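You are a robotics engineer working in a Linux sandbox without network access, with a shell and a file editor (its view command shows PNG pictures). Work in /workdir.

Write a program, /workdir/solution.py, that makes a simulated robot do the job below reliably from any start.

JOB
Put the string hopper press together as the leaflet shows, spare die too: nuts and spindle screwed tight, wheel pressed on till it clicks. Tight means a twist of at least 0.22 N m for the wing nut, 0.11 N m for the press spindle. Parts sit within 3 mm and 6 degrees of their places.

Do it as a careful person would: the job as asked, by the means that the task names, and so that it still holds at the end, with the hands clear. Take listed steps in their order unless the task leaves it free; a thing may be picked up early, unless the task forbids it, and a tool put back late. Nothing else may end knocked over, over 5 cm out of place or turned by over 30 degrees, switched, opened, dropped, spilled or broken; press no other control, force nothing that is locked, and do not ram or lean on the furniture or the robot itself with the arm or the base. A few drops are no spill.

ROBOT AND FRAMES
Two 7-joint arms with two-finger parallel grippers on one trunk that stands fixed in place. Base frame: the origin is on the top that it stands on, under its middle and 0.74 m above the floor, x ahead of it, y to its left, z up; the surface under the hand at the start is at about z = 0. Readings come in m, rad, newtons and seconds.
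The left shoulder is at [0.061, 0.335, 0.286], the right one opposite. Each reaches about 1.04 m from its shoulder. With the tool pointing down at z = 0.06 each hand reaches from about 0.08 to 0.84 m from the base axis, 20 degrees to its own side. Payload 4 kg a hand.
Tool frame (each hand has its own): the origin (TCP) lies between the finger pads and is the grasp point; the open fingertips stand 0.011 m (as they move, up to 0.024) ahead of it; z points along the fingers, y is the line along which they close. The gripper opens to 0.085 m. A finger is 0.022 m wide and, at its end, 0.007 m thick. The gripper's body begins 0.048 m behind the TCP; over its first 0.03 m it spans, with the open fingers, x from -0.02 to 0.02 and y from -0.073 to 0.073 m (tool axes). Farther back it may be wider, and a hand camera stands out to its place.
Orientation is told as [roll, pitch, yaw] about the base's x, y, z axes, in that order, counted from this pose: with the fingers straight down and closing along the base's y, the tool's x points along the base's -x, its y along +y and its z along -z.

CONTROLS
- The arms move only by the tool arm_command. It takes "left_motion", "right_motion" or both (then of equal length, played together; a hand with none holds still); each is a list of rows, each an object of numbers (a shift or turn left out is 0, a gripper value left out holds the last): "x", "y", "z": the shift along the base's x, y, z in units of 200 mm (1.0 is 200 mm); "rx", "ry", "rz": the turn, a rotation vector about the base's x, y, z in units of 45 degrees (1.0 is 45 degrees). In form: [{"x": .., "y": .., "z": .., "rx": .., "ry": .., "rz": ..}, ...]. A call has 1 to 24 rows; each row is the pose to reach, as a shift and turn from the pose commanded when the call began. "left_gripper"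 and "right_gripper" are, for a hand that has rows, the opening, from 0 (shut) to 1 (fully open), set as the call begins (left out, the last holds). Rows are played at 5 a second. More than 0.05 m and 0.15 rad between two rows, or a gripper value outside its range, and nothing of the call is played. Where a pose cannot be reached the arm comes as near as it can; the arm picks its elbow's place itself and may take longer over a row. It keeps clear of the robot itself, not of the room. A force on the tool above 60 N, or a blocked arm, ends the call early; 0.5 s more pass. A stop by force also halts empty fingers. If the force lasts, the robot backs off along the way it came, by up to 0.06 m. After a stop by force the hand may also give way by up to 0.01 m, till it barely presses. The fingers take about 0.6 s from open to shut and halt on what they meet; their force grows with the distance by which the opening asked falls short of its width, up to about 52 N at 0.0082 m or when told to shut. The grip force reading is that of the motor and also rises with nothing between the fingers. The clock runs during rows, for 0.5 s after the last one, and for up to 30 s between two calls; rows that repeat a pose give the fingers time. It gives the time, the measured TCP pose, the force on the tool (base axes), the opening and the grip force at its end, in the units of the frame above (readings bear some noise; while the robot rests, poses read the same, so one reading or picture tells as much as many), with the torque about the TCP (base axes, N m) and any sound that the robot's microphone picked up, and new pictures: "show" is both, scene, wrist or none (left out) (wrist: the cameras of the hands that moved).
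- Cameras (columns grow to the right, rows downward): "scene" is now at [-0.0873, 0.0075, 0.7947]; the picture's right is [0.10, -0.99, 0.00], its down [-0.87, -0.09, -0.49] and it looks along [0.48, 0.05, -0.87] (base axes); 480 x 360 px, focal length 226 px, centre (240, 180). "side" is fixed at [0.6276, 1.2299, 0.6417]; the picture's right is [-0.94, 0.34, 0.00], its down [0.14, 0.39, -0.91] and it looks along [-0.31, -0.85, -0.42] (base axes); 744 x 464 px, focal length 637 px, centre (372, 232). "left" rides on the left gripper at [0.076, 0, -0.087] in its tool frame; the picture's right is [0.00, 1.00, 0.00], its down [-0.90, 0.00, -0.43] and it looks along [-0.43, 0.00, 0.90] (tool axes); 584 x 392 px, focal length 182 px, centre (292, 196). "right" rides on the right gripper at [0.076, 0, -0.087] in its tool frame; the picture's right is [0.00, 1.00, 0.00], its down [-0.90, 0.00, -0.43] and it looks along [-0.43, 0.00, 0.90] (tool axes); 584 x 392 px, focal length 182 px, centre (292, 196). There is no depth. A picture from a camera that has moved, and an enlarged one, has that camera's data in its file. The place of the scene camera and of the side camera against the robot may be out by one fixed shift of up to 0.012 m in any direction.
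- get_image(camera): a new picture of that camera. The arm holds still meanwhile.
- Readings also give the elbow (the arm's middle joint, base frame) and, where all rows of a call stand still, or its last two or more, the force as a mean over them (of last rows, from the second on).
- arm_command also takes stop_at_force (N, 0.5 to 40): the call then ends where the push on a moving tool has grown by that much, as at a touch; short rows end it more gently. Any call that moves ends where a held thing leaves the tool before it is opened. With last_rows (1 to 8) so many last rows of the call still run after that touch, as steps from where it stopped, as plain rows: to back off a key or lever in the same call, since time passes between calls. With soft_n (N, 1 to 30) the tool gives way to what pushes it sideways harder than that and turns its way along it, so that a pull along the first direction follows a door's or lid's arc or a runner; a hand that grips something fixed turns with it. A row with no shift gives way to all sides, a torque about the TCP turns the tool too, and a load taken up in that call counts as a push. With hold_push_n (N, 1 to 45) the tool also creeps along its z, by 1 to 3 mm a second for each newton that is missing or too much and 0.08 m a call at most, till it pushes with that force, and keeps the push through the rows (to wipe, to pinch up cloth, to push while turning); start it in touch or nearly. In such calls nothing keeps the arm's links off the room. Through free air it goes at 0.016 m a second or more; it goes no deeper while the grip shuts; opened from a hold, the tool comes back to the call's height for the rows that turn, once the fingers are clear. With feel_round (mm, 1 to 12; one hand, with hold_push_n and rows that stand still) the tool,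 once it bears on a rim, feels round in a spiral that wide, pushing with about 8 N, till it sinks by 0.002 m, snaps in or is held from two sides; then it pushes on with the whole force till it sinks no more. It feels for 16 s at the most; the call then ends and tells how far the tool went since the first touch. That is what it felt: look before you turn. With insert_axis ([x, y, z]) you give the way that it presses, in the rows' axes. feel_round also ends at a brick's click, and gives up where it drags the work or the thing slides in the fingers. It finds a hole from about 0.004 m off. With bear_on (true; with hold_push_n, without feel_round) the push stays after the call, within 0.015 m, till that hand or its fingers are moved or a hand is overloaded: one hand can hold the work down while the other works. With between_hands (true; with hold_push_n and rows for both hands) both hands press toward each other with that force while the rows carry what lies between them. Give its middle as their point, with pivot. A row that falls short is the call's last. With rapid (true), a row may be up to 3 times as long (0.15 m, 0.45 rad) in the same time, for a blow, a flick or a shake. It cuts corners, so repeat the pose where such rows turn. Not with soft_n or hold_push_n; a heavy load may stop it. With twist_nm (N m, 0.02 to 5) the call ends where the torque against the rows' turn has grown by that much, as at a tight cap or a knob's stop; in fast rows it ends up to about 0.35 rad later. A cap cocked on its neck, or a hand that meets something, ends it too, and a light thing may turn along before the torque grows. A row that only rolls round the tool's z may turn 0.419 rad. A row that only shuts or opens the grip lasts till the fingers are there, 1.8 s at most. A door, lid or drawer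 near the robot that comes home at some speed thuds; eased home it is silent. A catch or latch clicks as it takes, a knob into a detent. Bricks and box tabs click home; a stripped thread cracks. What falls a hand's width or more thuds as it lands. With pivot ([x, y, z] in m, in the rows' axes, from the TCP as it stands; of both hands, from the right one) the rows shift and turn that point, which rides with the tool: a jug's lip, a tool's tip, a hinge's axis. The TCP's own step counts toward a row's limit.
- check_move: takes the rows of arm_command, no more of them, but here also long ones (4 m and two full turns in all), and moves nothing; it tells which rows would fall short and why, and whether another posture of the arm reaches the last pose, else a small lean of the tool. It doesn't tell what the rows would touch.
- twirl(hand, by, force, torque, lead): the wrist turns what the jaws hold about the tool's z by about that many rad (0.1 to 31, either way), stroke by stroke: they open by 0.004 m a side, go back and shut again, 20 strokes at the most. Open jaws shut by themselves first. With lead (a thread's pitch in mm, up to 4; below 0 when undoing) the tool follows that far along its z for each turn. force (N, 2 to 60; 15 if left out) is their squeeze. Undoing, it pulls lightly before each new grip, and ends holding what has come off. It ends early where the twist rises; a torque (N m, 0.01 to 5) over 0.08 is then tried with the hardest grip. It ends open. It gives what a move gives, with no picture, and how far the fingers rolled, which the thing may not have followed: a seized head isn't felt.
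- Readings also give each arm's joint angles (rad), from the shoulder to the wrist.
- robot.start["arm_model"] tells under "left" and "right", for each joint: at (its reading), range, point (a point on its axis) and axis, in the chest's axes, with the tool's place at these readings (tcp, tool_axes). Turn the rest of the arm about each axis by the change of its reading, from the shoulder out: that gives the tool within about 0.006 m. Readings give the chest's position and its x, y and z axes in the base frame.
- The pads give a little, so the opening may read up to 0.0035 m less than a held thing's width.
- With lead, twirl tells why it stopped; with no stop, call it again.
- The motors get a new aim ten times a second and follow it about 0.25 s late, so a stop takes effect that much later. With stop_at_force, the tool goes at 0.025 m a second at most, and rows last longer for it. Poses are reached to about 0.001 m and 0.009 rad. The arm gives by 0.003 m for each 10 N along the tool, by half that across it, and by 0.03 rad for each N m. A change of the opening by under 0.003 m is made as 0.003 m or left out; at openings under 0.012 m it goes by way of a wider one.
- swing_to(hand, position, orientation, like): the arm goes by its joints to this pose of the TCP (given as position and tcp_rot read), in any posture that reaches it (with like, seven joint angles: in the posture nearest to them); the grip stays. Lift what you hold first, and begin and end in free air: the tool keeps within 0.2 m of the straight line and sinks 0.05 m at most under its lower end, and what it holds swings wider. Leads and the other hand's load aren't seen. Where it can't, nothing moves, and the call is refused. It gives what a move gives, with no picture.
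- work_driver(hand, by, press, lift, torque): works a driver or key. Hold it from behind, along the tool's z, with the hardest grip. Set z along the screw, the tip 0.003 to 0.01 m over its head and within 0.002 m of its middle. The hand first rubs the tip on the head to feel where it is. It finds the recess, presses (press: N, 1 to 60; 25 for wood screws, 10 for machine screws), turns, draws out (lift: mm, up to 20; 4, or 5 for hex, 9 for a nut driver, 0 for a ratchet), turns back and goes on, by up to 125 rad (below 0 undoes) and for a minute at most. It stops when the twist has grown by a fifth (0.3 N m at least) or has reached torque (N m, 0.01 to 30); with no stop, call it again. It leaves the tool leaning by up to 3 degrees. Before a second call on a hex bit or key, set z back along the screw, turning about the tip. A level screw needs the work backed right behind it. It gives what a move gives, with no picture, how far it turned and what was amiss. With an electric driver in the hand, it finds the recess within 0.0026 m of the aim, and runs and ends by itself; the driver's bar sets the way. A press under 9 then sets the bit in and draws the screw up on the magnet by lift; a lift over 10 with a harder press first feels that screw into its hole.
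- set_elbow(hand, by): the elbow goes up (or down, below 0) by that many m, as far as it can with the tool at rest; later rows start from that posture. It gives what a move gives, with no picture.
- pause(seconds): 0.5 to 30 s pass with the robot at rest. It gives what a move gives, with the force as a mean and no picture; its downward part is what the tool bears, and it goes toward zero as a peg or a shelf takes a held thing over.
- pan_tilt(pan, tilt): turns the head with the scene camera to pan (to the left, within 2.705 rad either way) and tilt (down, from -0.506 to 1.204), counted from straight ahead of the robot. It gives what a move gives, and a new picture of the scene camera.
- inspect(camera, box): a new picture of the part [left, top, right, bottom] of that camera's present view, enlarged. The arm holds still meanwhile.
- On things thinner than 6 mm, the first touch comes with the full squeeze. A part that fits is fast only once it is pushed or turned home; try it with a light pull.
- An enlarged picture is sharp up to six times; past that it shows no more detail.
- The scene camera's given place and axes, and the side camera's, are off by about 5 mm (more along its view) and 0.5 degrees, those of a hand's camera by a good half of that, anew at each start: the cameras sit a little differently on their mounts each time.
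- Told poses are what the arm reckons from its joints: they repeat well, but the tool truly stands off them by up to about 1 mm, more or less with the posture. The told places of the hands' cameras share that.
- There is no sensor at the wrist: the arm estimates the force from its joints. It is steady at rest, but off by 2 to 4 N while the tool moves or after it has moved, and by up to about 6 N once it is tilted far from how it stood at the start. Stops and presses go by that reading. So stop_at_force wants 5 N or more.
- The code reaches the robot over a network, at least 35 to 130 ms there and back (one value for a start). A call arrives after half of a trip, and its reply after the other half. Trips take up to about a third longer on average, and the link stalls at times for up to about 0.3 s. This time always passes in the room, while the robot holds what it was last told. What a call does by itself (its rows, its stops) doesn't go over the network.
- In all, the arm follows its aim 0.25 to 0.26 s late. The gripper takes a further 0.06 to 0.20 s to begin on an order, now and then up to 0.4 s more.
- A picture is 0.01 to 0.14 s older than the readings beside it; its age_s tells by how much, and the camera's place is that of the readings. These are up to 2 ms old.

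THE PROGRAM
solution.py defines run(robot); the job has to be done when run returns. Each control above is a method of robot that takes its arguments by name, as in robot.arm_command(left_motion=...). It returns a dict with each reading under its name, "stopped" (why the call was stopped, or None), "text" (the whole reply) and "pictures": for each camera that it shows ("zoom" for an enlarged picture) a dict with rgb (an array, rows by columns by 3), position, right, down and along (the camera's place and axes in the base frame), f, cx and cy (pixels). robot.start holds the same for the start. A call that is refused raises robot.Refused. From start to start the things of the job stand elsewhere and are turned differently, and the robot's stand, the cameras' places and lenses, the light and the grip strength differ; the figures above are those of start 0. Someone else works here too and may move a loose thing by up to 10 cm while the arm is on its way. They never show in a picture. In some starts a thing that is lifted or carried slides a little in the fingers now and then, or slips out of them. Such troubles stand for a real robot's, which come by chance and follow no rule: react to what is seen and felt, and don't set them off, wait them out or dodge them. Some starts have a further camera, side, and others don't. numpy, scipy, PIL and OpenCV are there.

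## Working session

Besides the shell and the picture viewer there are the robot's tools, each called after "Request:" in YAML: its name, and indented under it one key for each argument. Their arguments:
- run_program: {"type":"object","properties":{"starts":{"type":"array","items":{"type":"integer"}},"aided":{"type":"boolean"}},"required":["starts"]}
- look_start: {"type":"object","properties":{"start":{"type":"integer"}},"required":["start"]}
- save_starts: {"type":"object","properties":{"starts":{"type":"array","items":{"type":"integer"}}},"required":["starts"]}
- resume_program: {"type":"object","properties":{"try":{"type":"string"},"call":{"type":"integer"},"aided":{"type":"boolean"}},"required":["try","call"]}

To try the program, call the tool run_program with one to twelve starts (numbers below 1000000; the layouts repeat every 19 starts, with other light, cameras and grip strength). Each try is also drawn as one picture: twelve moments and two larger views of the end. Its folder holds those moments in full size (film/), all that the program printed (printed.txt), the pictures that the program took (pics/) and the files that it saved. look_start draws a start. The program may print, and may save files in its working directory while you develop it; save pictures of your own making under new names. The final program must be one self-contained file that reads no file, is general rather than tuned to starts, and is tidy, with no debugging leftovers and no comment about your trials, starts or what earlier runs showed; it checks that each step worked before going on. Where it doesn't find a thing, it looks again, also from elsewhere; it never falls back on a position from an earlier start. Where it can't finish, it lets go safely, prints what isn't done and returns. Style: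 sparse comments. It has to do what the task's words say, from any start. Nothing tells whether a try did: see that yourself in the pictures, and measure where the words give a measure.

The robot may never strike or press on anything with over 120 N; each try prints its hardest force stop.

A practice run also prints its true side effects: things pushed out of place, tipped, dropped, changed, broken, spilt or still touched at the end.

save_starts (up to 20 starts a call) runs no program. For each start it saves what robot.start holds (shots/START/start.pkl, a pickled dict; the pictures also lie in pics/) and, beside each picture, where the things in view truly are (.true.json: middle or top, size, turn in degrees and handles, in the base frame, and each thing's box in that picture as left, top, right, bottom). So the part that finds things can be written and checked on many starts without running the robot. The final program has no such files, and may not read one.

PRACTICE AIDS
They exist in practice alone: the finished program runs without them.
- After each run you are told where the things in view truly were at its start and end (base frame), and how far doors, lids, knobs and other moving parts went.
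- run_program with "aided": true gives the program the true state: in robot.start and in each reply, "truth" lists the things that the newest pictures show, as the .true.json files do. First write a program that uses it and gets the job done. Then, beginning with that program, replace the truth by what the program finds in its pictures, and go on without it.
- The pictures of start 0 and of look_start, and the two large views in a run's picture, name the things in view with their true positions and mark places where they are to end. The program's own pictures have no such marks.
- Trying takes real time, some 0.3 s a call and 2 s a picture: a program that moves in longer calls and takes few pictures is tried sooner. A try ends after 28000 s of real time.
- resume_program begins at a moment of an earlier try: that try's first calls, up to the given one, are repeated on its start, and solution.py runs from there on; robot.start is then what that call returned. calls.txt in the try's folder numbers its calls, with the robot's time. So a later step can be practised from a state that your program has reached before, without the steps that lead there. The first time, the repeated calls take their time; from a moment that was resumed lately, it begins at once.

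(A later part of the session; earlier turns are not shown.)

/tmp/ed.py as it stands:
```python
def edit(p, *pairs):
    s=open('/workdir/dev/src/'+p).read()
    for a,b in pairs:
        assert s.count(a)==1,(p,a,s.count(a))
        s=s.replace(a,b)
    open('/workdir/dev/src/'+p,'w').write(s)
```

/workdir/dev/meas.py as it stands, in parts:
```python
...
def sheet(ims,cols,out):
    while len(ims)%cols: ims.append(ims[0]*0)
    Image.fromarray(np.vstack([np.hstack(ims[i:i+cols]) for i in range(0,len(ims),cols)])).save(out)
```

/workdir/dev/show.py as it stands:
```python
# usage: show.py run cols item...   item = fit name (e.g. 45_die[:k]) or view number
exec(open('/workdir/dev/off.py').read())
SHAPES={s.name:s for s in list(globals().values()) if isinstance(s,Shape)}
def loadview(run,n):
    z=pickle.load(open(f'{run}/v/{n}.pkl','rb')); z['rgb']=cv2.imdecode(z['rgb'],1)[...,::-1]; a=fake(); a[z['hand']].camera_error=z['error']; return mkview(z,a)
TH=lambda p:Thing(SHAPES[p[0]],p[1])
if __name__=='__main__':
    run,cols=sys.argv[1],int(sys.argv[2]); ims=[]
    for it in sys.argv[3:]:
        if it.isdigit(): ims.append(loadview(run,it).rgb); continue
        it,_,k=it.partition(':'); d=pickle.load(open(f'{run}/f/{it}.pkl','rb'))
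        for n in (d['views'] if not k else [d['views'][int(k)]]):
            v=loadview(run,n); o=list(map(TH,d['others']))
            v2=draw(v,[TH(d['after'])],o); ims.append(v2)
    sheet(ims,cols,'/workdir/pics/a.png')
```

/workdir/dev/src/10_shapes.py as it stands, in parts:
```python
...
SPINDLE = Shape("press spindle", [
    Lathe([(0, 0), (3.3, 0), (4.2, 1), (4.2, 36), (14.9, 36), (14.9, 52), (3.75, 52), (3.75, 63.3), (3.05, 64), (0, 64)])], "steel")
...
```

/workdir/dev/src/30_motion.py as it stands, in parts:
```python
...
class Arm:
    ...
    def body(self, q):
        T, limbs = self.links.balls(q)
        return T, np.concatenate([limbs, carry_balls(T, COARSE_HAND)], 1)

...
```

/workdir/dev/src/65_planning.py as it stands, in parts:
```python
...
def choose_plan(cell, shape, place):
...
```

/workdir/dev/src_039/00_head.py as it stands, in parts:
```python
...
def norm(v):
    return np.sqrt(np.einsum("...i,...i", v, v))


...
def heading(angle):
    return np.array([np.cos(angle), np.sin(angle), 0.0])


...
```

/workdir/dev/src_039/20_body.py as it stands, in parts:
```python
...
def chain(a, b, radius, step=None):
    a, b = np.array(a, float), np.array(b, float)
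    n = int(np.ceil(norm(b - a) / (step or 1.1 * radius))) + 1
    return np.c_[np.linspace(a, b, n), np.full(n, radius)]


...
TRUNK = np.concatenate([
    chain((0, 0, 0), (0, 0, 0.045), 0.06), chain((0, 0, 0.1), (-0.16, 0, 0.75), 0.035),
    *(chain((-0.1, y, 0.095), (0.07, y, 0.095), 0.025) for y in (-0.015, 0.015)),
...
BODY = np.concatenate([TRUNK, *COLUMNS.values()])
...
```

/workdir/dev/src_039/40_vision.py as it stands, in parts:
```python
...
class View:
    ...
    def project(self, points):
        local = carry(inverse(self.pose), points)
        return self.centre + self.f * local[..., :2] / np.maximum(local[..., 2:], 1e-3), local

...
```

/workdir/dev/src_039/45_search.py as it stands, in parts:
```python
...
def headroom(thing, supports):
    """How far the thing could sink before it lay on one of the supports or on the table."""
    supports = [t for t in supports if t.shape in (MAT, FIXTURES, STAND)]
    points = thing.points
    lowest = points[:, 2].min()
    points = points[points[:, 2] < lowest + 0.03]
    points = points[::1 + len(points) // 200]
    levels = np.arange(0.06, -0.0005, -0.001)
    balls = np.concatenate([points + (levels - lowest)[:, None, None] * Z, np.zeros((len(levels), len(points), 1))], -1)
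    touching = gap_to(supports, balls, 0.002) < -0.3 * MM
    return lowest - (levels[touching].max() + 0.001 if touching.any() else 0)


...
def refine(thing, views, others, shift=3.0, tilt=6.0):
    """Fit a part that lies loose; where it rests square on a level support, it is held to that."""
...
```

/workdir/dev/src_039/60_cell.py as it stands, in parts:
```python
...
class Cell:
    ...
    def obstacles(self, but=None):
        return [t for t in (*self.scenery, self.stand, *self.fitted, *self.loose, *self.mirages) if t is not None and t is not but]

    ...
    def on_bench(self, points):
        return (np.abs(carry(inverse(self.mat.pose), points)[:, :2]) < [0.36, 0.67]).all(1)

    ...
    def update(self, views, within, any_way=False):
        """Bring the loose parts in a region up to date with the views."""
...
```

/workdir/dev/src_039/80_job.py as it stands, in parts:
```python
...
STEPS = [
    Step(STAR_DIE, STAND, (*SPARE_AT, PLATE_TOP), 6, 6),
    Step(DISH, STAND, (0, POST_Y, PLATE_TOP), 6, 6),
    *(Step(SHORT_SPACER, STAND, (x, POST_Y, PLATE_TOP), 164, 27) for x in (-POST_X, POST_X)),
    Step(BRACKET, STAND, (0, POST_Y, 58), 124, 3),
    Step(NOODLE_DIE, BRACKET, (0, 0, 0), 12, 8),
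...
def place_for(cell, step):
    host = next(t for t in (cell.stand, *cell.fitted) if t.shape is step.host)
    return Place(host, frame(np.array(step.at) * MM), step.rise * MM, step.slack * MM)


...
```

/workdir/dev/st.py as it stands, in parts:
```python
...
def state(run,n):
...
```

```bash
cd /workdir; cat dev/src/30_motion.py
```

```text
# ------------------------------------------------------------------ motion

COARSE_HAND = np.concatenate([chain((0, 0, -0.01), (0, 0, -0.01), 0.055), chain((0, -0.03, -0.07), (0, 0.03, -0.07), 0.05),
                              chain((0.05, 0, -0.13), (0.05, 0, -0.13), 0.06), chain((0, 0, -0.13), (0, 0, -0.31), 0.05)])


def gap_to(things, balls, reach=0.04):
    """The least gap, up to reach, between each set of balls and the things, the table or the robot's body."""
    x, y, z, radius = np.ascontiguousarray(np.moveaxis(balls, -1, 0))
    gaps, pad = z - radius, radius + reach
    near = x - pad < BODY[:, 0].max() + BODY[:, 3].max()
    if near.any():
        gaps[near] = np.minimum(gaps[near], (cdist(balls[near][:, :3], BODY[:, :3]) - BODY[:, 3]).min(1) - radius[near])
    for thing in things:
        lo, hi = thing.bounds
        near = (z - pad < hi[2]) & (y + pad > lo[1]) & (y - pad < hi[1]) & (x + pad > lo[0]) & (x - pad < hi[0])
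        if near.any():
            gaps[near] = np.minimum(gaps[near], thing.distance(balls[near][:, :3]) - radius[near])
    return np.minimum(gaps.min(-1), reach)


def rows_for(shift, rot, n):
    steps = np.linspace(0, 1, n + 1)[1:, None] * np.r_[shift / 0.2, rot / (45 * DEG)]
    return [dict(zip(("x", "y", "z", "rx", "ry", "rz"), map(float, s))) for s in steps]


def lazy_path(lengths, clear):
    """A short path from node 0 to node 1, or None. Links are tested as needed; one that fails casts doubt on its neighbours."""
    doubt, verdicts = np.ones(len(lengths)), np.zeros(lengths.shape)
    for _ in range(120):
        costs = (lengths * np.where(verdicts > 0, 1, doubt[:, None] * doubt) + 0.3) * (verdicts >= 0)
        total, before = dijkstra(costs, indices=1, return_predecessors=True)
        if not np.isfinite(total[0]):
            break
        path = [0]
        while path[-1] != 1:
            path.append(before[path[-1]])
        for a, b in zip(path, path[1:]):
            verdicts[a, b] = verdicts[b, a] = 1 if verdicts[a, b] or clear(a, b) else -1
            if verdicts[a, b] < 0:
                doubt[[a, b]] += 0.1
                break
        else:
            return path
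    return None


def tree_path(ends, targets, clear):
    """A path between the ends by way of trees that grow from both, toward the targets and toward each other; or None."""
    trees = [[[end]] for end in ends]

    def grow(tree, target):
        path = tree[norm(np.array([p[-1] for p in tree]) - target).argmin()]
        for q in np.linspace(path[-1], target, int(norm(target - path[-1]) / 0.2) + 2)[1:]:
            if not clear(path[-1], q):
                break
            tree.append(path := path + [q])
        return path

    for i, target in enumerate(targets):
        one = grow(trees[i % 2], target)
        other = grow(trees[1 - i % 2], one[-1])
        if np.allclose(one[-1], other[-1]):
            path, corners = (one + other[::-1])[::-1 if i % 2 else 1], [0]
            while corners[-1] < len(path) - 1:
                at = corners[-1]
                corners.append(next((j for j in range(len(path) - 1, at + 1, -1) if clear(path[at], path[j])), at + 1))
            return [path[j] for j in corners[1:]]
    return None


class Arm:
    """One arm: its readings, its moves and the search for clear postures and routes."""

    def __init__(self, cell, name):
        self.cell, self.name = cell, name
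        self.links = Linkage(cell.robot.start, name)
        self.side = np.sign(self.links.shoulder[1])
        self.lens = cell.robot.start["pictures"][name]
        self.camera_error = np.eye(4)
        self.held = self.grip = self.rested = None
        self.rng = np.random.default_rng(0)

    @property
    def other(self):
        return next(a for a in self.cell.arms if a is not self)

    def reading(self, key):
        return self.cell.readings[f"{self.name}_{key}"]

    @property
    def tool(self):
        return frame(self.reading("position"), Rotation.from_euler("xyz", self.reading("tcp_rot")).as_matrix() @ DOWN)

    @property
    def joints(self):
        return np.array(self.reading("joint angles"))

    @property
    def opening(self):
        return self.reading("opening")

    @property
    def force(self):
        return np.array(self.reading("force"))

    @property
    def twist(self):
        """The torque against a roll of the tool."""
        return -self.tool[:3, 2] @ self.reading("ft_torque")

    @property
    def wrist(self):
        """The last joint's angle, counted the way the tool rolls."""
        return self.joints[6] * self.links.signs[6]

    @property
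    def balls(self):
        """The hand and what it holds, in the tool frame."""
        hand = hand_balls(self.opening)
        return np.r_[hand, carry_balls(self.grip, self.held.shape.balls)] if self.held else hand

    def body(self, q):
        T, limbs = self.links.balls(q)
        return T, np.concatenate([limbs, carry_balls(T, COARSE_HAND)], 1)

    def robot_in_sight(self):
        """Balls of the robot that may hide things from this arm's camera."""
        fingers = carry_balls(self.tool, before_camera(hand_balls(self.opening)))
        return np.concatenate([fingers, BODY, self.other.body(self.other.joints[None])[1][0]])

    @cached_property
    def aside(self):
        """Postures that keep the arm out at its side, with the upper arm leaning away from the work."""
        poses = np.array([frame((0.27, 0.68 * self.side, 0.35), turn(a * Z) @ DOWN) for a in np.arange(12) * np.pi / 6])
        q = self.links.postures(poses).reshape(-1, 7)
        q = q[self.links.slack(q) > 0.25]
        lean = self.links.forward(q)[1][:, 3] @ (-0.3, self.side, 0)
        return q[lean > np.percentile(lean, 80)]

    def arm_gap(self, q, things, other_joints):
        """Clearance of the limbs from the things and the own hand, and of the whole arm from the other one."""
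        balls, other = self.body(q)[1], self.other.body(other_joints[None])[1][0]
        return np.min([gap_to(things, balls[:, 3:16], 0.05) - 0.01, ball_gap(balls[:, 16:20], balls[:, :8]), ball_gap(balls, other)], 0)

    def travel_gap(self, q):
        things = self.cell.obstacles()
        return np.minimum(gap_to(things, carry_balls(self.links.forward(q)[0], self.balls)), self.arm_gap(q, things, self.other.joints))

    def rate(self, strokes, start=None):
        """The cost of the best rough posture for each stroke of tool poses, and all postures' costs and angles."""
        count, length = strokes.shape[:2]
        q = self.links.postures(strokes.reshape(-1, 4, 4)).reshape(count, length, -1, 7)
        slack = self.links.slack(q).min(1)
        fine = (slack > JOINT_MARGIN) & (np.abs(np.diff(q, axis=1)).max((1, 3), initial=0) < 0.9)
        cost = (3 * np.maximum(0.35 - slack, 0) + 3 * np.maximum(0.4 - np.abs(q[..., 5]).min(1), 0)
                + 1.5 * np.maximum(np.abs(q[..., 1]).max(1) - 0.9, 0))
        if start is not None:
            change = np.abs(q[:, 0] - start)
            cost += 0.4 * change.max(-1) + 0.05 * change.sum(-1)
        cost = np.where(fine, cost, np.inf)
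        return cost.min(1), cost, q[:, 0]

    def posture(self, stroke, start=None):
        """Joint angles at the stroke's first pose from which all of it is clear, or None."""
        _, cost, q = self.rate(stroke[None], self.joints if start is None else start)
        order = np.argsort(cost[0])[:24]
        order = order[np.isfinite(cost[0, order])]
        if not len(order):
            return None
        things, fine, q = self.cell.obstacles(), np.ones(len(order), bool), q[0, order]
        for i, T in enumerate(stroke):
            q, miss = self.links.follow(q, T)
            fine &= (miss < 1e-3) & (self.links.slack(q) > 0.04) & (self.arm_gap(q, things, self.other.aside[0]) > 0.012)
            first = q if i == 0 else first
        return first[fine.argmax()] if fine.any() else None

    def waypoints(self, ends, stray, count=150):
        """Random postures round and between the two ends."""
        T = self.links.forward(ends)[0]
        share = self.rng.uniform(-0.3, 1.3, (count, 1))
        between, share = (share > 0) & (share < 1), np.clip(share, 0, 1)
        q = ends[0] * (1 - share) + ends[1] * share + between * self.rng.normal(0, stray, (count, 7))
        via = self.links.forward(q)[0]
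        offsets = stray * self.rng.uniform((-0.4, -0.4, 0), (0.4, 0.4, 0.7), (count, 3))
        via[:, :3, 3] = T[0, :3, 3] * (1 - share) + T[1, :3, 3] * share + offsets
        return self.links.follow(q, via, 4)[0]

    def route(self, goal):
        """Postures that lead to goal by straight lines in joint space."""
        ends = np.array([self.joints, goal])
        margins = self.travel_gap(ends) - 0.004

        def clear(a, b, room):
            q = np.linspace(a, b, int(np.abs(b - a).max() / 0.04) + 2)
            need = (margins + 0.04 * np.abs(q[:, None] - ends).max(-1)).min(1)
            return (self.travel_gap(q) > np.minimum(need, room)).all()

        if clear(*ends, 0.025):
            return [goal]
        T = self.links.forward(ends)[0]
        nodes = np.concatenate([self.links.follow(ends, shifted(T, lift * Z))[0] for lift in (0.03, 0.07, 0.14, 0.24)])
        for stray, room in ((0.15, 0.025), (0.3, 0.025), (0.5, 0.02)):
            nodes = np.r_[nodes, self.waypoints(ends, stray)]
            stops = np.r_[ends, nodes[(self.links.slack(nodes) > 0.05) & (self.travel_gap(nodes) > room)]]
            height = self.links.forward(stops)[0][:, 2, 3] * (4 if self.held else 0)
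            lengths = np.abs(stops[:, None] - stops).max(-1) + np.abs(height[:, None] - height)
            if path := lazy_path(lengths, lambda a, b: clear(stops[a], stops[b], room)):
                return list(stops[path[1:]])
        for room in (0.02, 0.012):
            targets = self.rng.permutation(np.concatenate([self.waypoints(ends, stray) for stray in (0.15, 0.3, 0.6, 0.9)]))
            if path := tree_path(ends, targets[self.links.slack(targets) > 0.05], lambda a, b: clear(a, b, room)):
                return path
        raise Setback(f"no clear way for the {self.name} arm")

    def swing(self, goal, pose=None):
        """Go to the posture goal through free air; pose is the exact tool pose there."""
        todo = self.route(goal)
        while todo:
            start, q = self.joints, todo[0]
            T = self.links.forward(np.linspace(start, q, 12))[0]
            path, step = T[:, :3, 3], np.abs(q - start).max()
            stray = norm(path - np.linspace(path[0], path[-1], 12)).max()
            end = T[-1] if len(todo) > 1 or pose is None else pose
            if step < 0.3 or (stray < 0.12 and path[:, 2].min() > min(path[0, 2], path[-1, 2]) - 0.03):
                try:
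                    self.check(self.call(
                        "swing_to", hand=self.name, position=end[:3, 3].tolist(), like=q.tolist(),
                        orientation=Rotation.from_matrix(end[:3, :3] @ DOWN).as_euler("xyz").tolist()))
                    todo.pop(0)
                    continue
                except Refusal:
                    if step < 0.3:
                        raise
            todo.insert(0, (start + q) / 2)

    def call(self, control, **arguments):
        reply = self.cell.call(control, **arguments)
        if holder := self.cell.holder:
            part = holder.held
            part.pose = holder.tool @ holder.grip
            if "left the tool" in (reply["stopped"] or "") or holder.opening < 1 * MM:
                holder.held = None
                raise Astray(part, "slipped out of the fingers")
        return reply

    def check(self, reply):
        if reply["stopped"]:
            raise Setback(reply["stopped"])

    def command(self, rows, opening=None, **options):
        if opening is not None:
            options[f"{self.name}_gripper"] = float(np.clip(opening / FULL_OPENING, 0, 1))
        return self.call("arm_command", **{f"{self.name}_motion": rows}, **options)

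    def step(self, shift, rot=np.zeros(3), speed=0.12, **options):
        """A straight move by shift and rot; the last reply."""
        n = int(np.ceil(max(norm(shift) / (0.2 * speed), norm(rot) / 0.12, 1)))
        calls = -(-n // 24)
        for _ in range(calls):
            reply = self.command(rows_for(shift / calls, rot / calls, -(-n // calls)), **options)
            if reply["stopped"]:
                break
        return reply

    def move(self, goal, **options):
        T = self.tool
        return self.step(goal[:3, 3] - T[:3, 3], rotvec(goal[:3, :3] @ T[:3, :3].T), **options)

    def roll(self, angle, per_row=0.4, **options):
        """Turn the tool about its own axis, clockwise if it points down."""
        return self.command(rows_for(np.zeros(3), angle * self.tool[:3, 2], min(24, 1 + int(abs(angle) / per_row))), **options)

    def short_of(self, goal):
        return norm(goal[:3, 3] - self.tool[:3, 3])

    def approach(self, goal):
        """A gentle straight move that has to arrive."""
        if self.move(goal, stop_at_force=9)["stopped"] or self.short_of(goal) > 3.5 * MM:
            raise Blocked(self)

    def settle(self, goal):
        """Creep up to a pose close by, without pushing on against anything."""
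        force = self.force
        for slack in (1, 1.5, 2):
            if self.short_of(goal) < 0.6 * slack * MM and norm(rotvec(goal[:3, :3] @ self.tool[:3, :3].T)) < 0.35 * slack * DEG:
                break
            self.check(self.move(goal))
            if self.short_of(goal) > (1.7 if norm(self.force - force) > 5 else 3.5) * MM:
                raise Blocked(self)

    def jaws(self, opening):
        self.command([{}], opening)

    def pixels(self, T, points):
        """Where the points fall in the picture with the tool at T, their depths, and which of them are in it."""
        local = carry(inverse(T @ frame(CAMERA_AT, CAMERA_AXES)), points)
        centre = np.array([self.lens["cx"], self.lens["cy"]])
        uv = centre + self.lens["f"] * local[:, :2] / np.maximum(local[:, 2:], 1e-3)
        return uv, local[:, 2], (local[:, 2] > 0.03) & (np.abs(uv - centre) < centre).all(1)

    def share_seen(self, T, points):
        hidden = behind(carry_balls(T, before_camera(self.balls)), points, carry(T, CAMERA_AT))
        return (self.pixels(T, points)[2] & ~hidden).mean()

    def look(self, points, margin=0.008):
        """An enlarged picture of the points, or None where they are out of sight."""
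        uv, depth, inside = self.pixels(self.tool, points)
        if not inside.any():
            return None
        size = np.array([self.lens["cx"], self.lens["cy"]]) * 2
        pad = self.lens["f"] * margin / np.median(depth[inside]) + 2
        lo, hi = uv[inside].min(0) - pad, uv[inside].max(0) + pad
        half = np.clip(((hi - lo) / size).max(), 0.168, 1) * size / 2
        middle = np.clip((lo + hi) / 2, half, size - half)
        box = np.round(np.r_[middle - half, middle + half]).astype(int).tolist()
        return View(self.cell.call("inspect", camera=self.name, box=box)["pictures"]["zoom"], self)
```

```bash
cd /workdir; cat dev/src/70_handling.py dev/src/75_fastening.py
```

```text
# ---------------------------------------------------------------- handling

def nearest(poses, T):
    """The pose that is turned least from T."""
    return poses[np.einsum("nij,ij->n", poses[:, :3, :3], T[:3, :3]).argmax()]


def sight_loose(arm, part):
    seen = refine(part, [arm.look(part.points, 0.012)], arm.cell.obstacles(part))
    if seen.score < 0.27 or norm(seen.thing.middle - part.middle) > 0.012:
        arm.cell.doubt(part)
        raise Astray(part, "is not where it was seen")
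    part.pose = seen.thing.pose


def sight_held(arm, below=0.0):
    """Measure how the part lies between the fingers; the view, which also takes in so much below the part."""
    part, T = arm.held, arm.tool
    views = [arm.look(np.r_[part.points, part.points - below * Z])]
    about_pads = T[:3, :3], part.middle - carry(T, 0.014 * Z)
    seen = fit(part, views, spread((2, 0.7, 2), (1, 3, 1), *about_pads), reach=6 * MM)
    if seen.score < SURE:
        wide = fit(part, views, spread((5, 1, 5), (4, 10, 4), *about_pads), reach=0.018, rounds=4)
        seen = wide if wide.score > seen.score + 0.03 else seen
    if seen.score < 0.3:
        raise Astray(part, "is not in the hand")
    part.pose = seen.thing.pose
    arm.grip = inverse(arm.tool) @ part.pose
    return views[0]


def sight_stand(arm):
    """See that the stand is still there. One view may be a little out, so small changes are taken in part only."""
    cell, stand = arm.cell, arm.cell.stand
    others = cell.obstacles(stand) + ([arm.held] if arm.held else [])
    seen = fit(stand, [arm.look(stand.points)], spread((2, 2, 0.5), (0, 0, 0.7)), others)
    if seen.count > 100 and seen.score < 0.22:
        raise Astray(stand, "is not where it was seen")
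    if seen.count > 300:
        shift, rot = (seen.thing.middle - stand.middle) * [1, 1, 0], rotvec(seen.thing.pose[:3, :3] @ stand.pose[:3, :3].T)
        cell.move_stand(twisted(stand.pose, (0.3 if norm(shift) < 3.5 * MM else 0.8) * np.r_[shift, rot], stand.middle))


def grasp(arm, grip, goal):
    """Shut the fingers on the part with the tool at goal; whether they met it."""
    arm.settle(goal)
    arm.jaws(0)
    if not max(grip.width - grip.play, 0.002) < arm.opening < grip.width + 0.0035:
        return False
    arm.grip = inverse(arm.tool) @ goal @ inverse(grip.shut)
    return True


def take(plan):
    part, arm, goal, grip = plan.part, plan.arm, plan.pick, plan.grip
    arm.cell.tried[arm, grip] += 1
    arm.jaws(plan.opening)
    arm.cell.swing(arm, plan.posture, backed(goal, STANDOFF))
    for back in (0.02, 0):
        sight_loose(arm, part)
        goal = nearest(part.pose @ part.shape.alike(720) @ grip.pose, goal)
        if clearance(arm.cell.obstacles(part), goal, plan.opening) < -1.2 * MM:
            raise Setback(f"the {part.shape.name} needs another grip as it now lies")
        arm.approach(backed(goal, back))
    if not grasp(arm, grip, goal):
        arm.jaws(plan.opening)
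        raise Astray(part, "was not caught by the fingers")
    arm.cell.loose.remove(part)
    arm.held, arm.rested = part, part.pose[:3, :3]
    arm.check(arm.step(max(LIFT, arm.cell.free_height(part)) * Z))


def hand_over(giver, meeting):
    cell, part, taker, grip = giver.cell, giver.held, giver.other, meeting.grip
    cell.swing(giver, meeting.postures[0], meeting.poses[0])
    sight_held(giver)
    goal = backed(nearest(part.pose @ part.shape.alike(720) @ grip.pose, meeting.poses[1]), -HANDS_DISAGREE)
    taker.jaws(grip.width + 0.014)
    cell.busy.add(taker)
    taker.swing(meeting.postures[1], backed(goal, APART))
    idle, width = taker, grip.width
    try:
        taker.check(taker.move(backed(goal, 0.03)))
        taker.approach(goal)
        if not grasp(taker, grip, goal):
            raise Setback(f"the other hand missed the {part.shape.name}")
        giver.held, taker.held, taker.rested = None, part, np.eye(3)
        idle, width = giver, giver.opening
    finally:
        idle.jaws(release_opening(width + 0.002))
        idle.move(backed(idle.tool, APART))
    sight_held(taker)


def stroke_to(arm, place):
    """The best stroke (see best_stroke) with which the arm can set what it holds in the place, or None."""
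    strokes, costs = place_strokes(arm.held.shape, inverse(arm.grip), arm.opening, place, arm.cell.obstacles(), held=True)
    return best_stroke(arm, strokes, costs, arm.joints)


def lookouts(arm, T):
    """Tool poses near T that show more of the stand than T does, the best first."""
    cell = arm.cell
    offsets = [r * heading(a) + 0.015 * Z for r in (0.05, 0.09) for a in np.arange(8) * np.pi / 4]
    poses = [shifted(T, offset) for offset in offsets]
    gains = np.array([arm.share_seen(pose, cell.stand.points) for pose in poses]) - arm.share_seen(T, cell.stand.points)
    gains[gap_to(cell.obstacles(), carry_balls(np.array(poses), arm.balls)) < 0.015] = 0
    return [poses[i] for i in np.argsort(-gains)[:5] if gains[i] > 0.15]


def go_over(arm, place):
    """Swing the held part to high above its place; the seat that it is to take, and the height to let it go at."""
    cell, part = arm.cell, arm.held
    _, stroke, posture = stroke_to(arm, place)
    first, end = stroke[0], stroke[1] @ arm.grip
    for pose in lookouts(arm, first) if place.on_stand else ():
        if (other := arm.posture(np.r_[[pose], stroke])) is not None:
            first, posture = pose, other
            break
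    cell.swing(arm, posture, first)
    if place.on_stand:
        sight_stand(arm)
    seat = nearest(place.seats(part.shape, 720), end)
    return seat, max(end[2, 3] - seat[2, 3], 0)


def line_up(arm, place, aim):
    """Hold the part just over its place, by sight of both; aim gives the tool pose for a height over the seat."""
    cell, part = arm.cell, arm.held
    for _ in range(3):
        view = sight_held(arm, HOVER + 0.01)
        if place.host.shape not in (MAT, STAND):
            seen = fit(place.host, [view], spread((0.8, 0.8, 0.3), 0), cell.obstacles(place.host) + [part], reach=3 * MM)
            if seen.score > 0.35 and seen.count > 60:
                place.host.pose = seen.thing.pose
        before = part.points
        arm.settle(aim(place.rise + HOVER))
        if norm(part.points - before).max() < 3 * MM:
            break


def lower(arm, level, near_enough, searches):
    """Push the tool down to that level, feeling round for the hole so many times; whether it got there."""
    for search in range(1 + searches):
        if search:
            arm.command([{}], hold_push_n=10, feel_round=4, insert_axis=[0, 0, -1])
        arm.step((level - arm.tool[2, 3] - 1 * MM) * Z, stop_at_force=10)
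        if arm.tool[2, 3] < level + near_enough:
            return True
    return False


def insert(arm, place):
    """Take the held part down into its place. One that catches may have slid in the fingers, so it is lined up anew."""
    part = arm.held
    seat, early = go_over(arm, place)

    def aim(height):
        return shifted(nearest(place.seats(part.shape, 720), seat), height * Z) @ inverse(arm.grip)

    arm.check(arm.move(aim(place.top)))
    if place.top > place.rise + HOVER + 2 * MM:
        arm.approach(aim(place.rise + HOVER))
    for searches in (0, 0, 0) if part.shape in CROSSBARS else (0, 1, 2):
        line_up(arm, place, aim)
        height = arm.tool[2, 3]
        try:
            if lower(arm, aim(early)[2, 3], (10 if place.host.shape is MAT else 2.5) * MM, searches):
                return
            arm.check(arm.step((height - arm.tool[2, 3]) * Z, speed=0.06))
        except Astray:
            return  # What slips out this low may well have dropped into its place.
    raise Setback(f"the {part.shape.name} does not go down into its place")


def withdraw(arm):
    arm.check(arm.move(backed(arm.tool, STANDOFF), stop_at_force=12))


def let_go(arm, width):
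    arm.held = None
    arm.jaws(release_opening(width + 0.002))
    withdraw(arm)


def put(arm, place):
    """Set the held part in its place; it is loose until it has been checked."""
    part, width = arm.held, arm.opening
    insert(arm, place)
    part.pose = nearest(place.seats(part.shape, 720), part.pose)
    arm.cell.loose.append(part)
    let_go(arm, width)


def set_down(arm):
    """Put what the arm holds on the mat, if it can be as it lay before; at worst, on whatever is below."""
    cell, part = arm.cell, arm.held
    places = (Place(cell.mat, spot, slack=0.02, attitude=attitude)
              for attitude in (arm.rested, DOWN @ arm.grip[:3, :3]) for spot in free_spots(cell, part, cell.obstacles(), 10))
    if best := next(filter(None, (stroke_to(arm, place) for place in places)), None):
        cell.swing(arm, best[2], best[1][0])
    arm.step(-part.points[:, 2].min() * Z, stop_at_force=7)
    cell.loose.append(part)
    let_go(arm, arm.opening)


def hover(cell, part, opening):
    """Bring the handier hand, pointing down, over a part on the stand; the arm."""
    top = part.pose[:3, 3] + part.shape.height * Z
    high = np.r_[top[:2], max(top[2] + STANDOFF, OVER_POSTS + 0.04)]
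    strokes = np.array([[frame(p, turn(a * Z) @ DOWN) for p in (high, high - STANDOFF * Z)] for a in np.arange(24) * np.pi / 12])
    costs = 10 * (0.04 - gap_to(cell.obstacles(), carry_balls(strokes[:, 0], hand_balls(opening))))
    options = [(best, arm) for arm in cell.arms if (best := best_stroke(arm, strokes, costs, arm.joints))]
    if not options:
        raise Setback(f"the {part.shape.name} is out of reach")
    (_, stroke, posture), arm = min(options, key=lambda o: o[0][0])
    arm.jaws(opening)
    cell.swing(arm, posture, stroke[0])
    return arm


def sight_upright(arm, part, tilt):
    """Fit a part that stands on the press about where it is believed to be; a nut may have turned."""
    view, others = arm.look(part.points, 0.012), arm.cell.obstacles(part)
    freedom = spread((1.5, 1.5, 1.2), (tilt, tilt, {NUT: 8, WHEEL: 4}.get(part.shape, 0)))
    guesses = [Thing(part.shape, part.pose @ spin(a * DEG)) for a in (range(0, 180, 20) if part.shape is NUT else [0])]
    return max((fit(guess, [view], freedom, others) for guess in guesses), key=lambda f: f.score)


def sits_right(arm, part, least_score):
    seen = sight_upright(arm, part, 2)
    return seen.score > least_score and norm(seen.thing.middle - part.middle) < 3.5 * MM and angle_between(seen.thing.axis, Z) < 4 * DEG


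# --------------------------------------------------------------- fastening

PITCH_MM = 1.25
NUT_TWIST, SPINDLE_TWIST = 0.5, 0.25  # N m, well over what is asked, as the reading may be out
NUT_HOME, SPINDLE_HOME = 0.166, 0.142
WRIST_RANGE = 2.7
HUB_GRIP, = pinches((0, 0, 6), 17.8, (4,))
COLLAR_GRIP, = pinches((0, 0, 44), 29.8, (5,))
WHEEL_PUSH, = pinches((0, 0, 18), 0, (0,))


def centre_on(arm, part, grip):
    """Measure a part that stands on its thread or stub; the nearest tool pose for the grip."""
    seen = sight_upright(arm, part, 0)
    if seen.score < 0.3:
        raise Astray(part, "is not where it was put")
    part.pose = seen.thing.pose
    return nearest(part.pose @ part.shape.alike(720) @ grip.pose, arm.tool)


def close_in(arm, goal):
    if arm.short_of(goal) > 4 * MM:
        arm.approach(goal)
    arm.settle(goal)


def check_home(arm, part, height):
    withdraw(arm)
    centre_on(arm, part, HUB_GRIP)
    if part.pose[2, 3] - arm.cell.stand.pose[2, 3] > height + 2.5 * MM:
        raise Setback(f"the {part.shape.name} binds before it is home")


def nut_stroke(arm, nut):
    """Grip the hub between the wings, turn it by up to half a turn and let go; the twist at the end."""
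    ahead = rotvec(arm.tool[:3, :3].T @ centre_on(arm, nut, HUB_GRIP)[:3, :3])[2]
    arm.check(arm.roll((arm.wrist + ahead + WRIST_RANGE) % np.pi - WRIST_RANGE - arm.wrist))
    close_in(arm, nearest(nut.pose @ NUT.alike() @ HUB_GRIP.pose, arm.tool))
    arm.jaws(0)
    if abs(arm.opening - HUB_GRIP.width) > 3 * MM:
        arm.jaws(0.05)
        raise Setback("the fingers missed the wing nut's hub")
    if arm.roll(min(np.pi, WRIST_RANGE - arm.wrist), 0.1, twist_nm=NUT_TWIST)["stopped"]:
        for _ in range(16):
            if arm.twist > 1.4 * NUT_TWIST or arm.wrist > WRIST_RANGE + 0.2:
                break
            arm.check(arm.roll(4 * DEG))
    loaded = arm.twist
    arm.jaws(0.05)
    return loaded - arm.twist


def screw_nut(cell, nut):
    arm = hover(cell, nut, 0.05)
    for _ in range(30):
        if nut_stroke(arm, nut) > NUT_TWIST:
            return check_home(arm, nut, NUT_HOME)
    raise Setback("the wing nut does not come tight")


def screw_spindle(cell, spindle):
    arm = hover(cell, spindle, 0.045)
    for _ in range(10):
        close_in(arm, centre_on(arm, spindle, COLLAR_GRIP))
        height = arm.tool[2, 3]
        reply = arm.call("twirl", hand=arm.name, by=25, force=30, torque=SPINDLE_TWIST, lead=PITCH_MM)
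        spindle.pose = shifted(spindle.pose, (arm.tool[2, 3] - height) * Z)
        if "twist" in (reply["stopped"] or "") and reply["fingers rolled"] < 0.5:
            return check_home(arm, spindle, SPINDLE_HOME)
    raise Setback("the press spindle does not come tight")


def press_wheel(cell, wheel):
    """Push on the wheel's middle with shut fingers, harder and harder, till it clicks."""
    if cell.clicked:
        return
    arm = hover(cell, wheel, 0)
    top = centre_on(arm, wheel, WHEEL_PUSH)
    close_in(arm, backed(top, 4 * MM))
    arm.move(backed(top, -6 * MM), stop_at_force=8)
    for push in (20, 30, 38, 45):
        if not cell.clicked:
            arm.command([{}] * 8, hold_push_n=push)
    for _ in range(8):
        if not cell.clicked and arm.force[2] < 53:
            arm.step(-1 * MM * Z)
    arm.step(0.02 * Z)
    withdraw(arm)
    if not cell.clicked:
        raise Setback("the hand wheel does not click")
```

```bash
cd /workdir; for r in runs/039_* runs/040_*; do echo -n "$(basename $r): "; grep -m1 "found      press spindle" $r/log.txt | sed 's/.*spindle//' | tr '\n' ' '; echo -n " -> "; grep "sight_loose press spindle" $r/log.txt | awk '{ if ($8+0>0.3 || 1) print }' | grep -E "score 0\.[3-9]" | head -1 | sed 's/.* at //' | tr '\n' ' '; echo " miss $(grep -c 'spindle is not where' $r/log.txt)"; done
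```

```text
039_start47:  0.38 [149.8  91.   24.4] tilt 90   -> [150.6  88.8  25.1] tilt 90.0  miss 0
039_start49:  0.38 [ 214.  -466.3   24.9] tilt 90  -> [ 211.9 -439.6   24.6] tilt 90.0  miss 1
039_start51:  0.49 [ 250.6 -259.5   24.8] tilt 90   -> [ 246.6 -255.8   25.3] tilt 90.0  miss 0
039_start52:  0.43 [ 185.9 -125.4   14.9] tilt 90  -> [ 185.2 -124.7   15.7] tilt 90.0  miss 0
039_start54:  0.44 [ 278.  -278.    24.8] tilt 90  -> [ 265.2 -257.    24.5] tilt 90.0  miss 1
039_start56:  0.41 [ 126.7 -190.1   14.6] tilt 90  -> [  71.4 -133.2   15.5] tilt 90.0  miss 1
039_start57:  0.40 [167.   11.9  24.8] tilt 90  -> [157.   36.5  25.1] tilt 90.0  miss 2
039_start58:  0.48 [ 312.5 -422.9   24.8] tilt 90   -> [ 302.  -444.7   25.1] tilt 90.0  miss 1
039_start59:  0.55 [ 304.1 -285.6   24.8] tilt 90   ->  miss 0
039_start60:  0.48 [ 169.5 -225.9   15. ] tilt 90   -> [ 168.6 -224.9   14.6] tilt 90.0  miss 0
039_start61:  0.38 [239.9  -5.   24.5] tilt 90  -> [259.8 -16.1  25. ] tilt 90.0  miss 2
039_start62:  0.47 [  95.  -140.1   15. ] tilt 90   -> [  96.2 -139.3   14.7] tilt 90.0  miss 0
040_start59:  0.54 [ 303.9 -285.7   24.8] tilt 90   -> [ 304.4 -284.9   25.8] tilt 90.0  miss 0
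040_start63:  0.26 [154.2  47.1  14.8] tilt 90  -> [149.3  46.1  14.7] tilt 90.0  miss 0
040_start64:  0.49 [ 305.8 -301.1   24.8] tilt 90  -> [ 326.5 -311.1   24.9] tilt 90.0  miss 1
040_start65:  0.39 [217.3  63.6  25. ] tilt 90  -> [235.8  48.7  25.1] tilt 90.0  miss 1
040_start66:  0.32 [149.7  90.1  24.7] tilt 90  ->  miss 9
040_start67:  0.43 [219.9 -23.4  24.8] tilt 90   -> [230.   -0.   24.8] tilt 90.0  miss 1
040_start68:  0.38 [ 213.9 -468.1   24.9] tilt 90  ->  miss 0
040_start69:  0.49 [ 306.8 -341.4   24.6] tilt 90  -> [ 329.8 -345.9   25.1] tilt 90.0  miss 1
040_start70:  0.46 [ 249.4 -259.6   25.1] tilt 90  -> [ 236.7 -239.8   25.2] tilt 90.0  miss 1
040_start71:  0.48 [ 185.3 -124.5   14.8] tilt 90  -> [ 185.8 -124.8   14.8] tilt 90.0  miss 0
040_start72:  0.40 [228.7 -30.3  24.4] tilt 90   -> [242.5 -15.9  24.8] tilt 90.0  miss 1
040_start73:  0.47 [ 277.1 -277.8   24.9] tilt 90  -> [ 264.2 -257.2   24.6] tilt 90.0  miss 1
```

```bash
cd /workdir; python3 - <<'E'
from PIL import Image
import glob
fs=sorted(glob.glob('runs/040_start66/film/*.png'))
print(Image.open(fs[0]).size)
E
cat dev/off.py | head -40; cat dev/st.py
```

```text
(640, 400)
import pickle,time,glob,sys,json
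for f in sorted(glob.glob('/workdir/dev/src/*.py')): exec(compile(open(f).read(),f,'exec'))
np.set_printoptions(precision=3,suppress=True,linewidth=170)
sys.path.insert(0,'/workdir/dev')
from meas import sheet,rect,loadpic
class FakeArm:
    def __init__(s,name): s.name=name; s.camera_error=np.eye(4)
    def robot_in_sight(s):
        hand=hand_balls(s.opening); out=[carry_balls(s.tool,hand[(hand[:,0]<0.03)&(hand[:,2]>-0.1)]),BODY]
        if s.q is not None and np.ndim(s.q)==2:
            k=s.name=='left'; T,l=LINKS[k].balls(np.array(s.q)[int(k)][None]); out+=[l[0],carry_balls(T[0],COARSE_HAND)]
        return np.concatenate(out)
START0=pickle.load(open('/workdir/shots/0/start.pkl','rb')); LINKS=[Linkage(START0,h) for h in HANDS]
def mkview(z,arms):
    a=arms[z['hand']]; a.tool=z['tool']; a.opening=z['opening']; a.q=z.get('q'); return View(z,a)
def fake(): return {h:FakeArm(h) for h in HANDS}
def draw(v,things,others=(),sc=1,col=(0,255,0),crop=None):
    im=cv2.resize(v.rgb,None,fx=sc,fy=sc,interpolation=cv2.INTER_CUBIC)
    for t in things:
        for p in v.outline(t,[o for o in others if o is not t])[1]:
            x,y=np.round((p+.5)*sc-.5).astype(int); im[y,x]=col
            if sc>1: im[y:y+2,x:x+2]=col
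    return im
def stand_truth(truth):
    t=[t for t in truth if t['name']=='press stand'][0]
    return Thing(STAND,frame([*t['centre'][:2],0.01],turn(t['yaw']*DEG*Z)))
exec(open('/workdir/dev/show.py').read().split("if __name__")[0])
def state(run,n):
    st=pickle.load(open(f'{run}/s/{n}.pkl','rb'))
    class R: start=st['start']
    cell=Cell(R()); cell.readings=st['readings']
    cell.stand,cell.scenery,cell.loose,cell.fitted=TH(st['stand']),*(list(map(TH,st[k])) for k in ('scenery','loose','fitted'))
    cell.mat,cell.socket=cell.scenery[:2]; cell.busy={a for a in cell.arms if a.name in st['busy']}
    for a,(e,h,g) in zip(cell.arms,st['arms']): a.camera_error,a.held,a.grip=e,h and TH(h),g
    return cell,st['todo']
```

```bash
mkdir -p /tmp/scratch; cd /tmp/scratch; cat > m1.py <<'E'
exec(open('/workdir/dev/st.py').read())
run='/workdir/runs/040_start66'
ims=[]
for n in (549,560,573,644):
    v=loadview(run,n); im=cv2.resize(v.rgb,None,fx=1.5,fy=1.5,interpolation=cv2.INTER_CUBIC)
    im=np.clip(255*(im/255.)**0.6,0,255).astype(np.uint8)
    for r,z,col in ((0.05,0,(0,255,0)),(0.05,0.05,(255,0,0)),(0.06,0.045,(255,255,0))):
        P=np.array([r*heading(a)+z*Z for a in np.arange(0,6.28,0.05)])
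        for p in v.project(P)[0]:
            x,y=np.round((p+.5)*1.5-.5).astype(int)
            if 0<=x<im.shape[1]-1 and 0<=y<im.shape[0]-1: im[y:y+2,x:x+2]=col
    ims.append(im)
sheet(ims,2,'/workdir/pics/a.png')
E
python3 m1.py
```

```text
(no output)
```

View /workdir/pics/a.png

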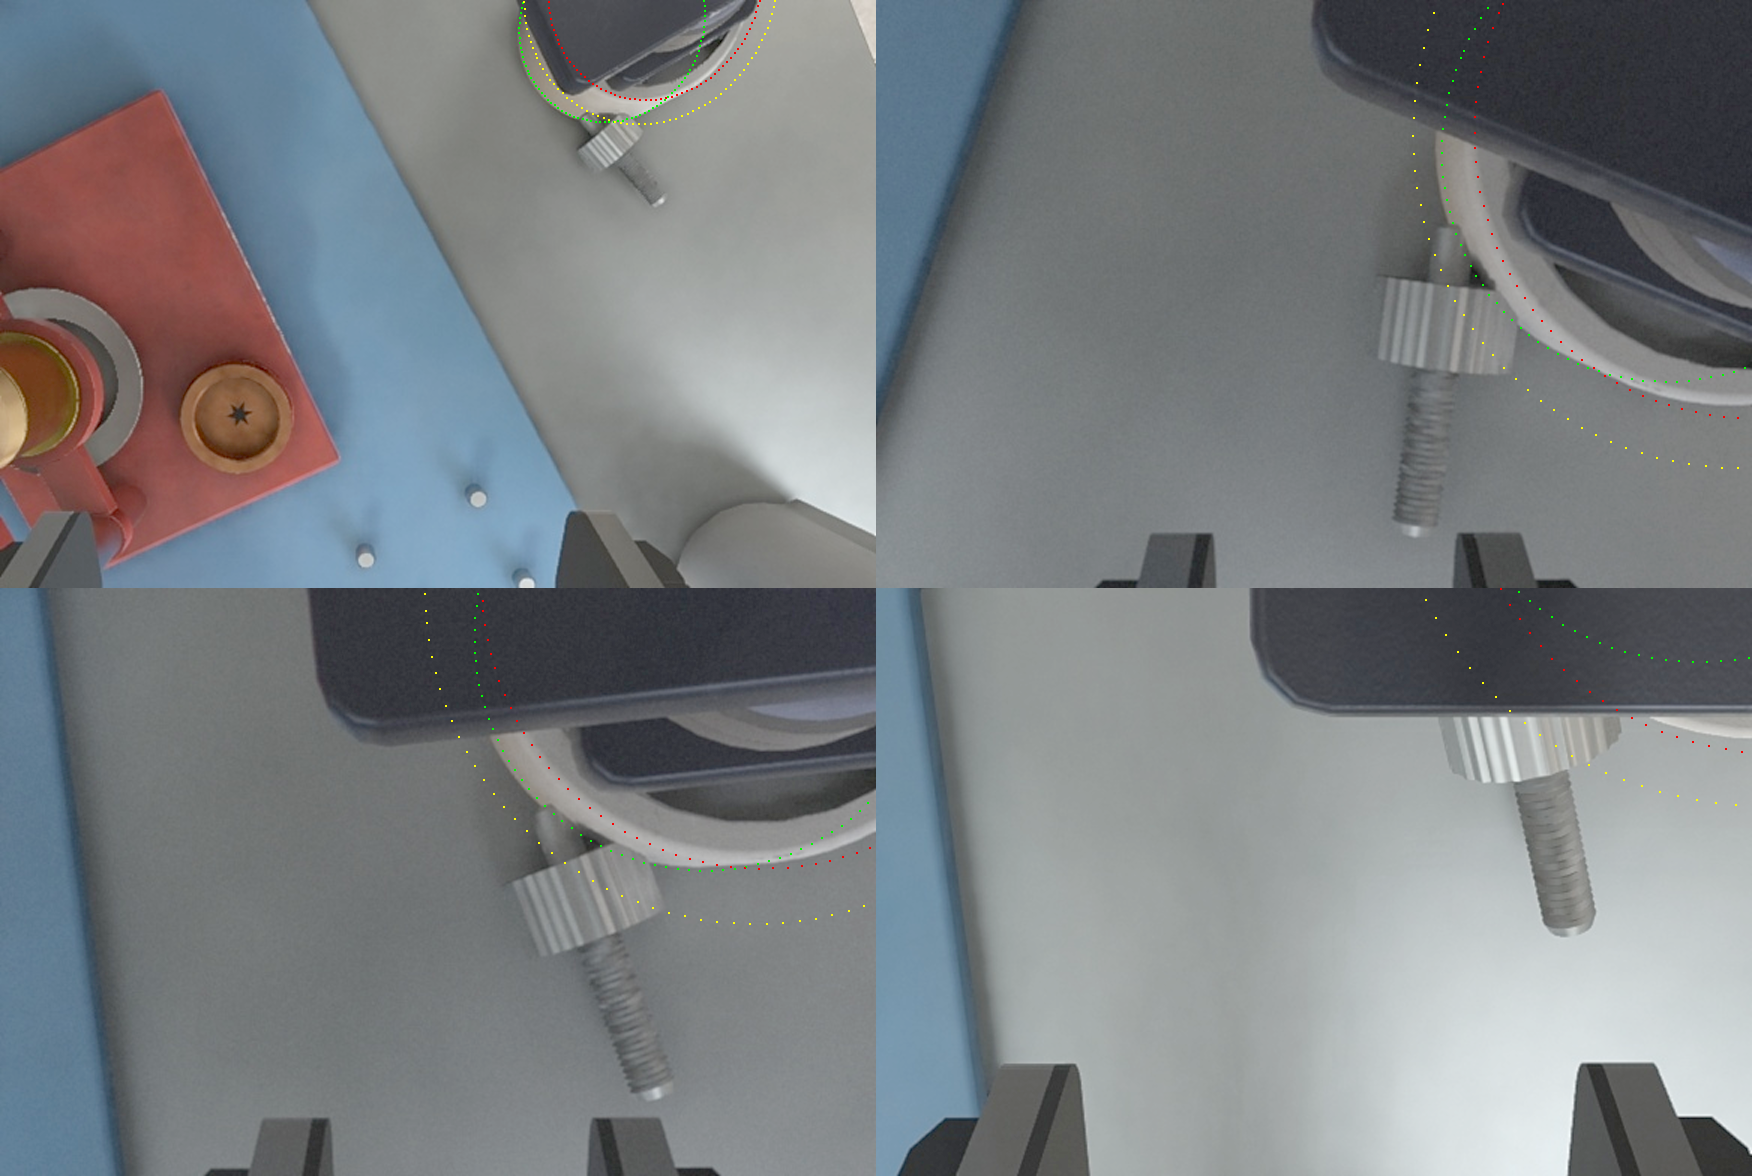

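```bash
cd /workdir; cp -r dev/src dev/src_040; cat /tmp/ed.py; cat > /tmp/scratch/e.py <<'E'
exec(open('/tmp/ed.py').read())
edit('30_motion.py',
('''def gap_to(things, balls, reach=0.04):
    """The least gap, up to reach, between each set of balls and the things, the table or the robot's body."""
    x, y, z, radius = np.ascontiguousarray(np.moveaxis(balls, -1, 0))
    gaps, pad = z - radius, radius + reach
    near = x - pad < BODY[:, 0].max() + BODY[:, 3].max()
    if near.any():
''','''def gap_to(things, balls, reach=0.04, body=True):
    """The least gap, up to reach, between each set of balls and the things, the table or the robot's body."""
    x, y, z, radius = np.ascontiguousarray(np.moveaxis(balls, -1, 0))
    gaps, pad = z - radius, radius + reach
    near = x - pad < BODY[:, 0].max() + BODY[:, 3].max()
    if body and near.any():
'''))
edit('45_search.py',('gap_to(supports, balls, 0.002) <','gap_to(supports, balls, 0.002, body=False) <'))
edit('20_body.py',('chain((0, 0, 0), (0, 0, 0.045), 0.06)','chain((0, 0, 0), (0, 0, 0.045), 0.054, 0.015)'))
E
python3 /tmp/scratch/e.py; cd /tmp/scratch; ls /workdir/runs/040_start66/s | tr '\n' ' '; cat > m2.py <<'E'
exec(open('/workdir/dev/st.py').read())
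run='/workdir/runs/040_start66'
cell,todo=state(run,542)
views=[loadview(run,n) for n in (549,551)]
sp=[p for p in cell.loose if p.shape is SPINDLE][0]; spot=sp.middle
cell.update(views, lambda p: cell.on_bench(p) & (norm((p - spot)[:, :2]) < .16), any_way=True)
for p in cell.loose: print(p.shape.name,p.middle,p.axis)
sp=[p for p in cell.loose if p.shape is SPINDLE][0]
for n in (560,573):
    s=refine(sp,[loadview(run,n)],cell.obstacles(sp)); print(n,s.score,s.count,s.thing.middle,s.thing.axis)
t=time.time()
plan=choose_plan(cell,SPINDLE,place_for(cell,STEPS[13]))
print(time.time()-t,plan.arm.name,plan.goal and plan.goal.host.shape.name,plan.grip.width,plan.pick,plan.cost)
E
python3 m2.py
```

```text
def edit(p, *pairs):
    s=open('/workdir/dev/src/'+p).read()
    for a,b in pairs:
        assert s.count(a)==1,(p,a,s.count(a))
        s=s.replace(a,b)
    open('/workdir/dev/src/'+p,'w').write(s)
104.pkl 125.pkl 151.pkl 173.pkl 196.pkl 217.pkl 236.pkl 257.pkl 277.pkl 32.pkl 409.pkl 542.pkl 546.pkl 55.pkl 551.pkl 560.pkl 568.pkl 573.pkl 581.pkl 584.pkl 589.pkl 607.pkl 624.pkl 641.pkl 644.pkl 649.pkl 668.pkl 685.pkl 703.pkl 711.pkl 719.pkl 726.pkl 735.pkl 738.pkl 743.pkl 749.pkl 757.pkl 80.pkl hand wheel [ 0.253 -0.226  0.019] [-0. -0.  1.]
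press spindle [0.03  0.065 0.015] [ 0.255 -0.967  0.   ]
560 0.39746828700542003 172 [0.031 0.064 0.015] [ 0.254 -0.967  0.   ]
573 0.4034450000923676 168 [0.031 0.064 0.015] [ 0.256 -0.967  0.   ]
1.540693998336792 right mat 0.008400000000000001 [[ 0.231 -0.967  0.108  0.025]
 [-0.876 -0.255 -0.409  0.084]
 [ 0.423  0.    -0.906  0.032]
 [ 0.     0.     0.     1.   ]] 5.538114149399144
```

```bash
cd /workdir; cat runs/03[89]_*/log.txt runs/040_*/log.txt | grep SETBACK | sed 's/.*SETBACK //' | cut -c1-70 | sort | uniq -c | sort -rn; cat dev/resume.sh dev/build.sh dev/sum.sh; dev/resume.sh runs/040_start66 542
```

```text
     53 swing_to was refused: it found no way there; nothing moved
     38 the press spindle is not where it was seen
     22 the wing nut cannot be taken where it lies
     17 the wing nut needs another grip as it now lies
     15 the barrel was not found
     15 the barrel bracket was not found
     12 the long spacer is not where it was seen
     11 the top bridge cannot be taken where it lies
      7 the press spindle was not found
      6 the wing nut does not go down into its place
      5 the wing nut is not where it was seen
      5 no clear way for the right arm
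      5 no clear way for the left arm
      4 the star die is not where it was seen
      3 the star die slipped out of the fingers
      3 the noodle die slipped out of the fingers
      3 the long spacer slipped out of the fingers
      3 the hand wheel is not where it was seen
      2 the wing nut was not caught by the fingers
      2 the wing nut does not sit in its place
      2 the short spacer slipped out of the fingers
      2 the short spacer does not sit in its place
      2 the press spindle needs another grip as it now lies
      2 the hand wheel was not found
      2 the hand wheel slipped out of the fingers
      2 the barrel is not where it was seen
      2 something is in the right hand's way
      1 the wing nut slipped out of the fingers
      1 the wing nut is not where it was put
      1 the top bridge slipped out of the fingers
      1 the short spacer needs another grip as it now lies
      1 the short spacer is not where it was seen
      1 the press stand is not where it was seen
      1 the noodle die is not where it was seen
      1 the barrel slipped out of the fingers
      1 the barrel bracket does not sit in its place
      1 the barrel bracket does not go down into its place
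      1 stopped in row 1 (right hand): the force on the tool changed by as muc
#!/bin/bash
# usage: resume.sh runs/X call [extra]
cd /workdir; python3 -c "
import base64,zlib
print('RESUME =',base64.b64encode(zlib.compress(open('$1/s/$2.pkl','rb').read())))" > /tmp/resume.py; shift; shift
dev/build.sh dev/trace.py /tmp/resume.py "$@"
#!/bin/bash
# usage: build.sh [extra files...]
cd /workdir; cat dev/src/*.py "$@" > solution.py; python3 -m py_compile solution.py
#!/bin/bash
# usage: sum.sh runs/X... : setbacks per step
for r in "$@"; do echo "#### $r"; grep -a "STEP\|SETB\|Error\|END" $r/log.txt | awk '/STEP/{s=$5; next} {m=$0; sub(/^\[[0-9]+ t=[0-9]+\] /,"",m); sub(/!!!! SETBACK /,"",m); m=substr(m,1,90); if (m==last && s==ls) {n++; next}; if (n) print "     x" n+1; n=0; last=m; ls=s; print "  " $1, "step", s, m} END{if(n) print "     x" n+1}'; done
```

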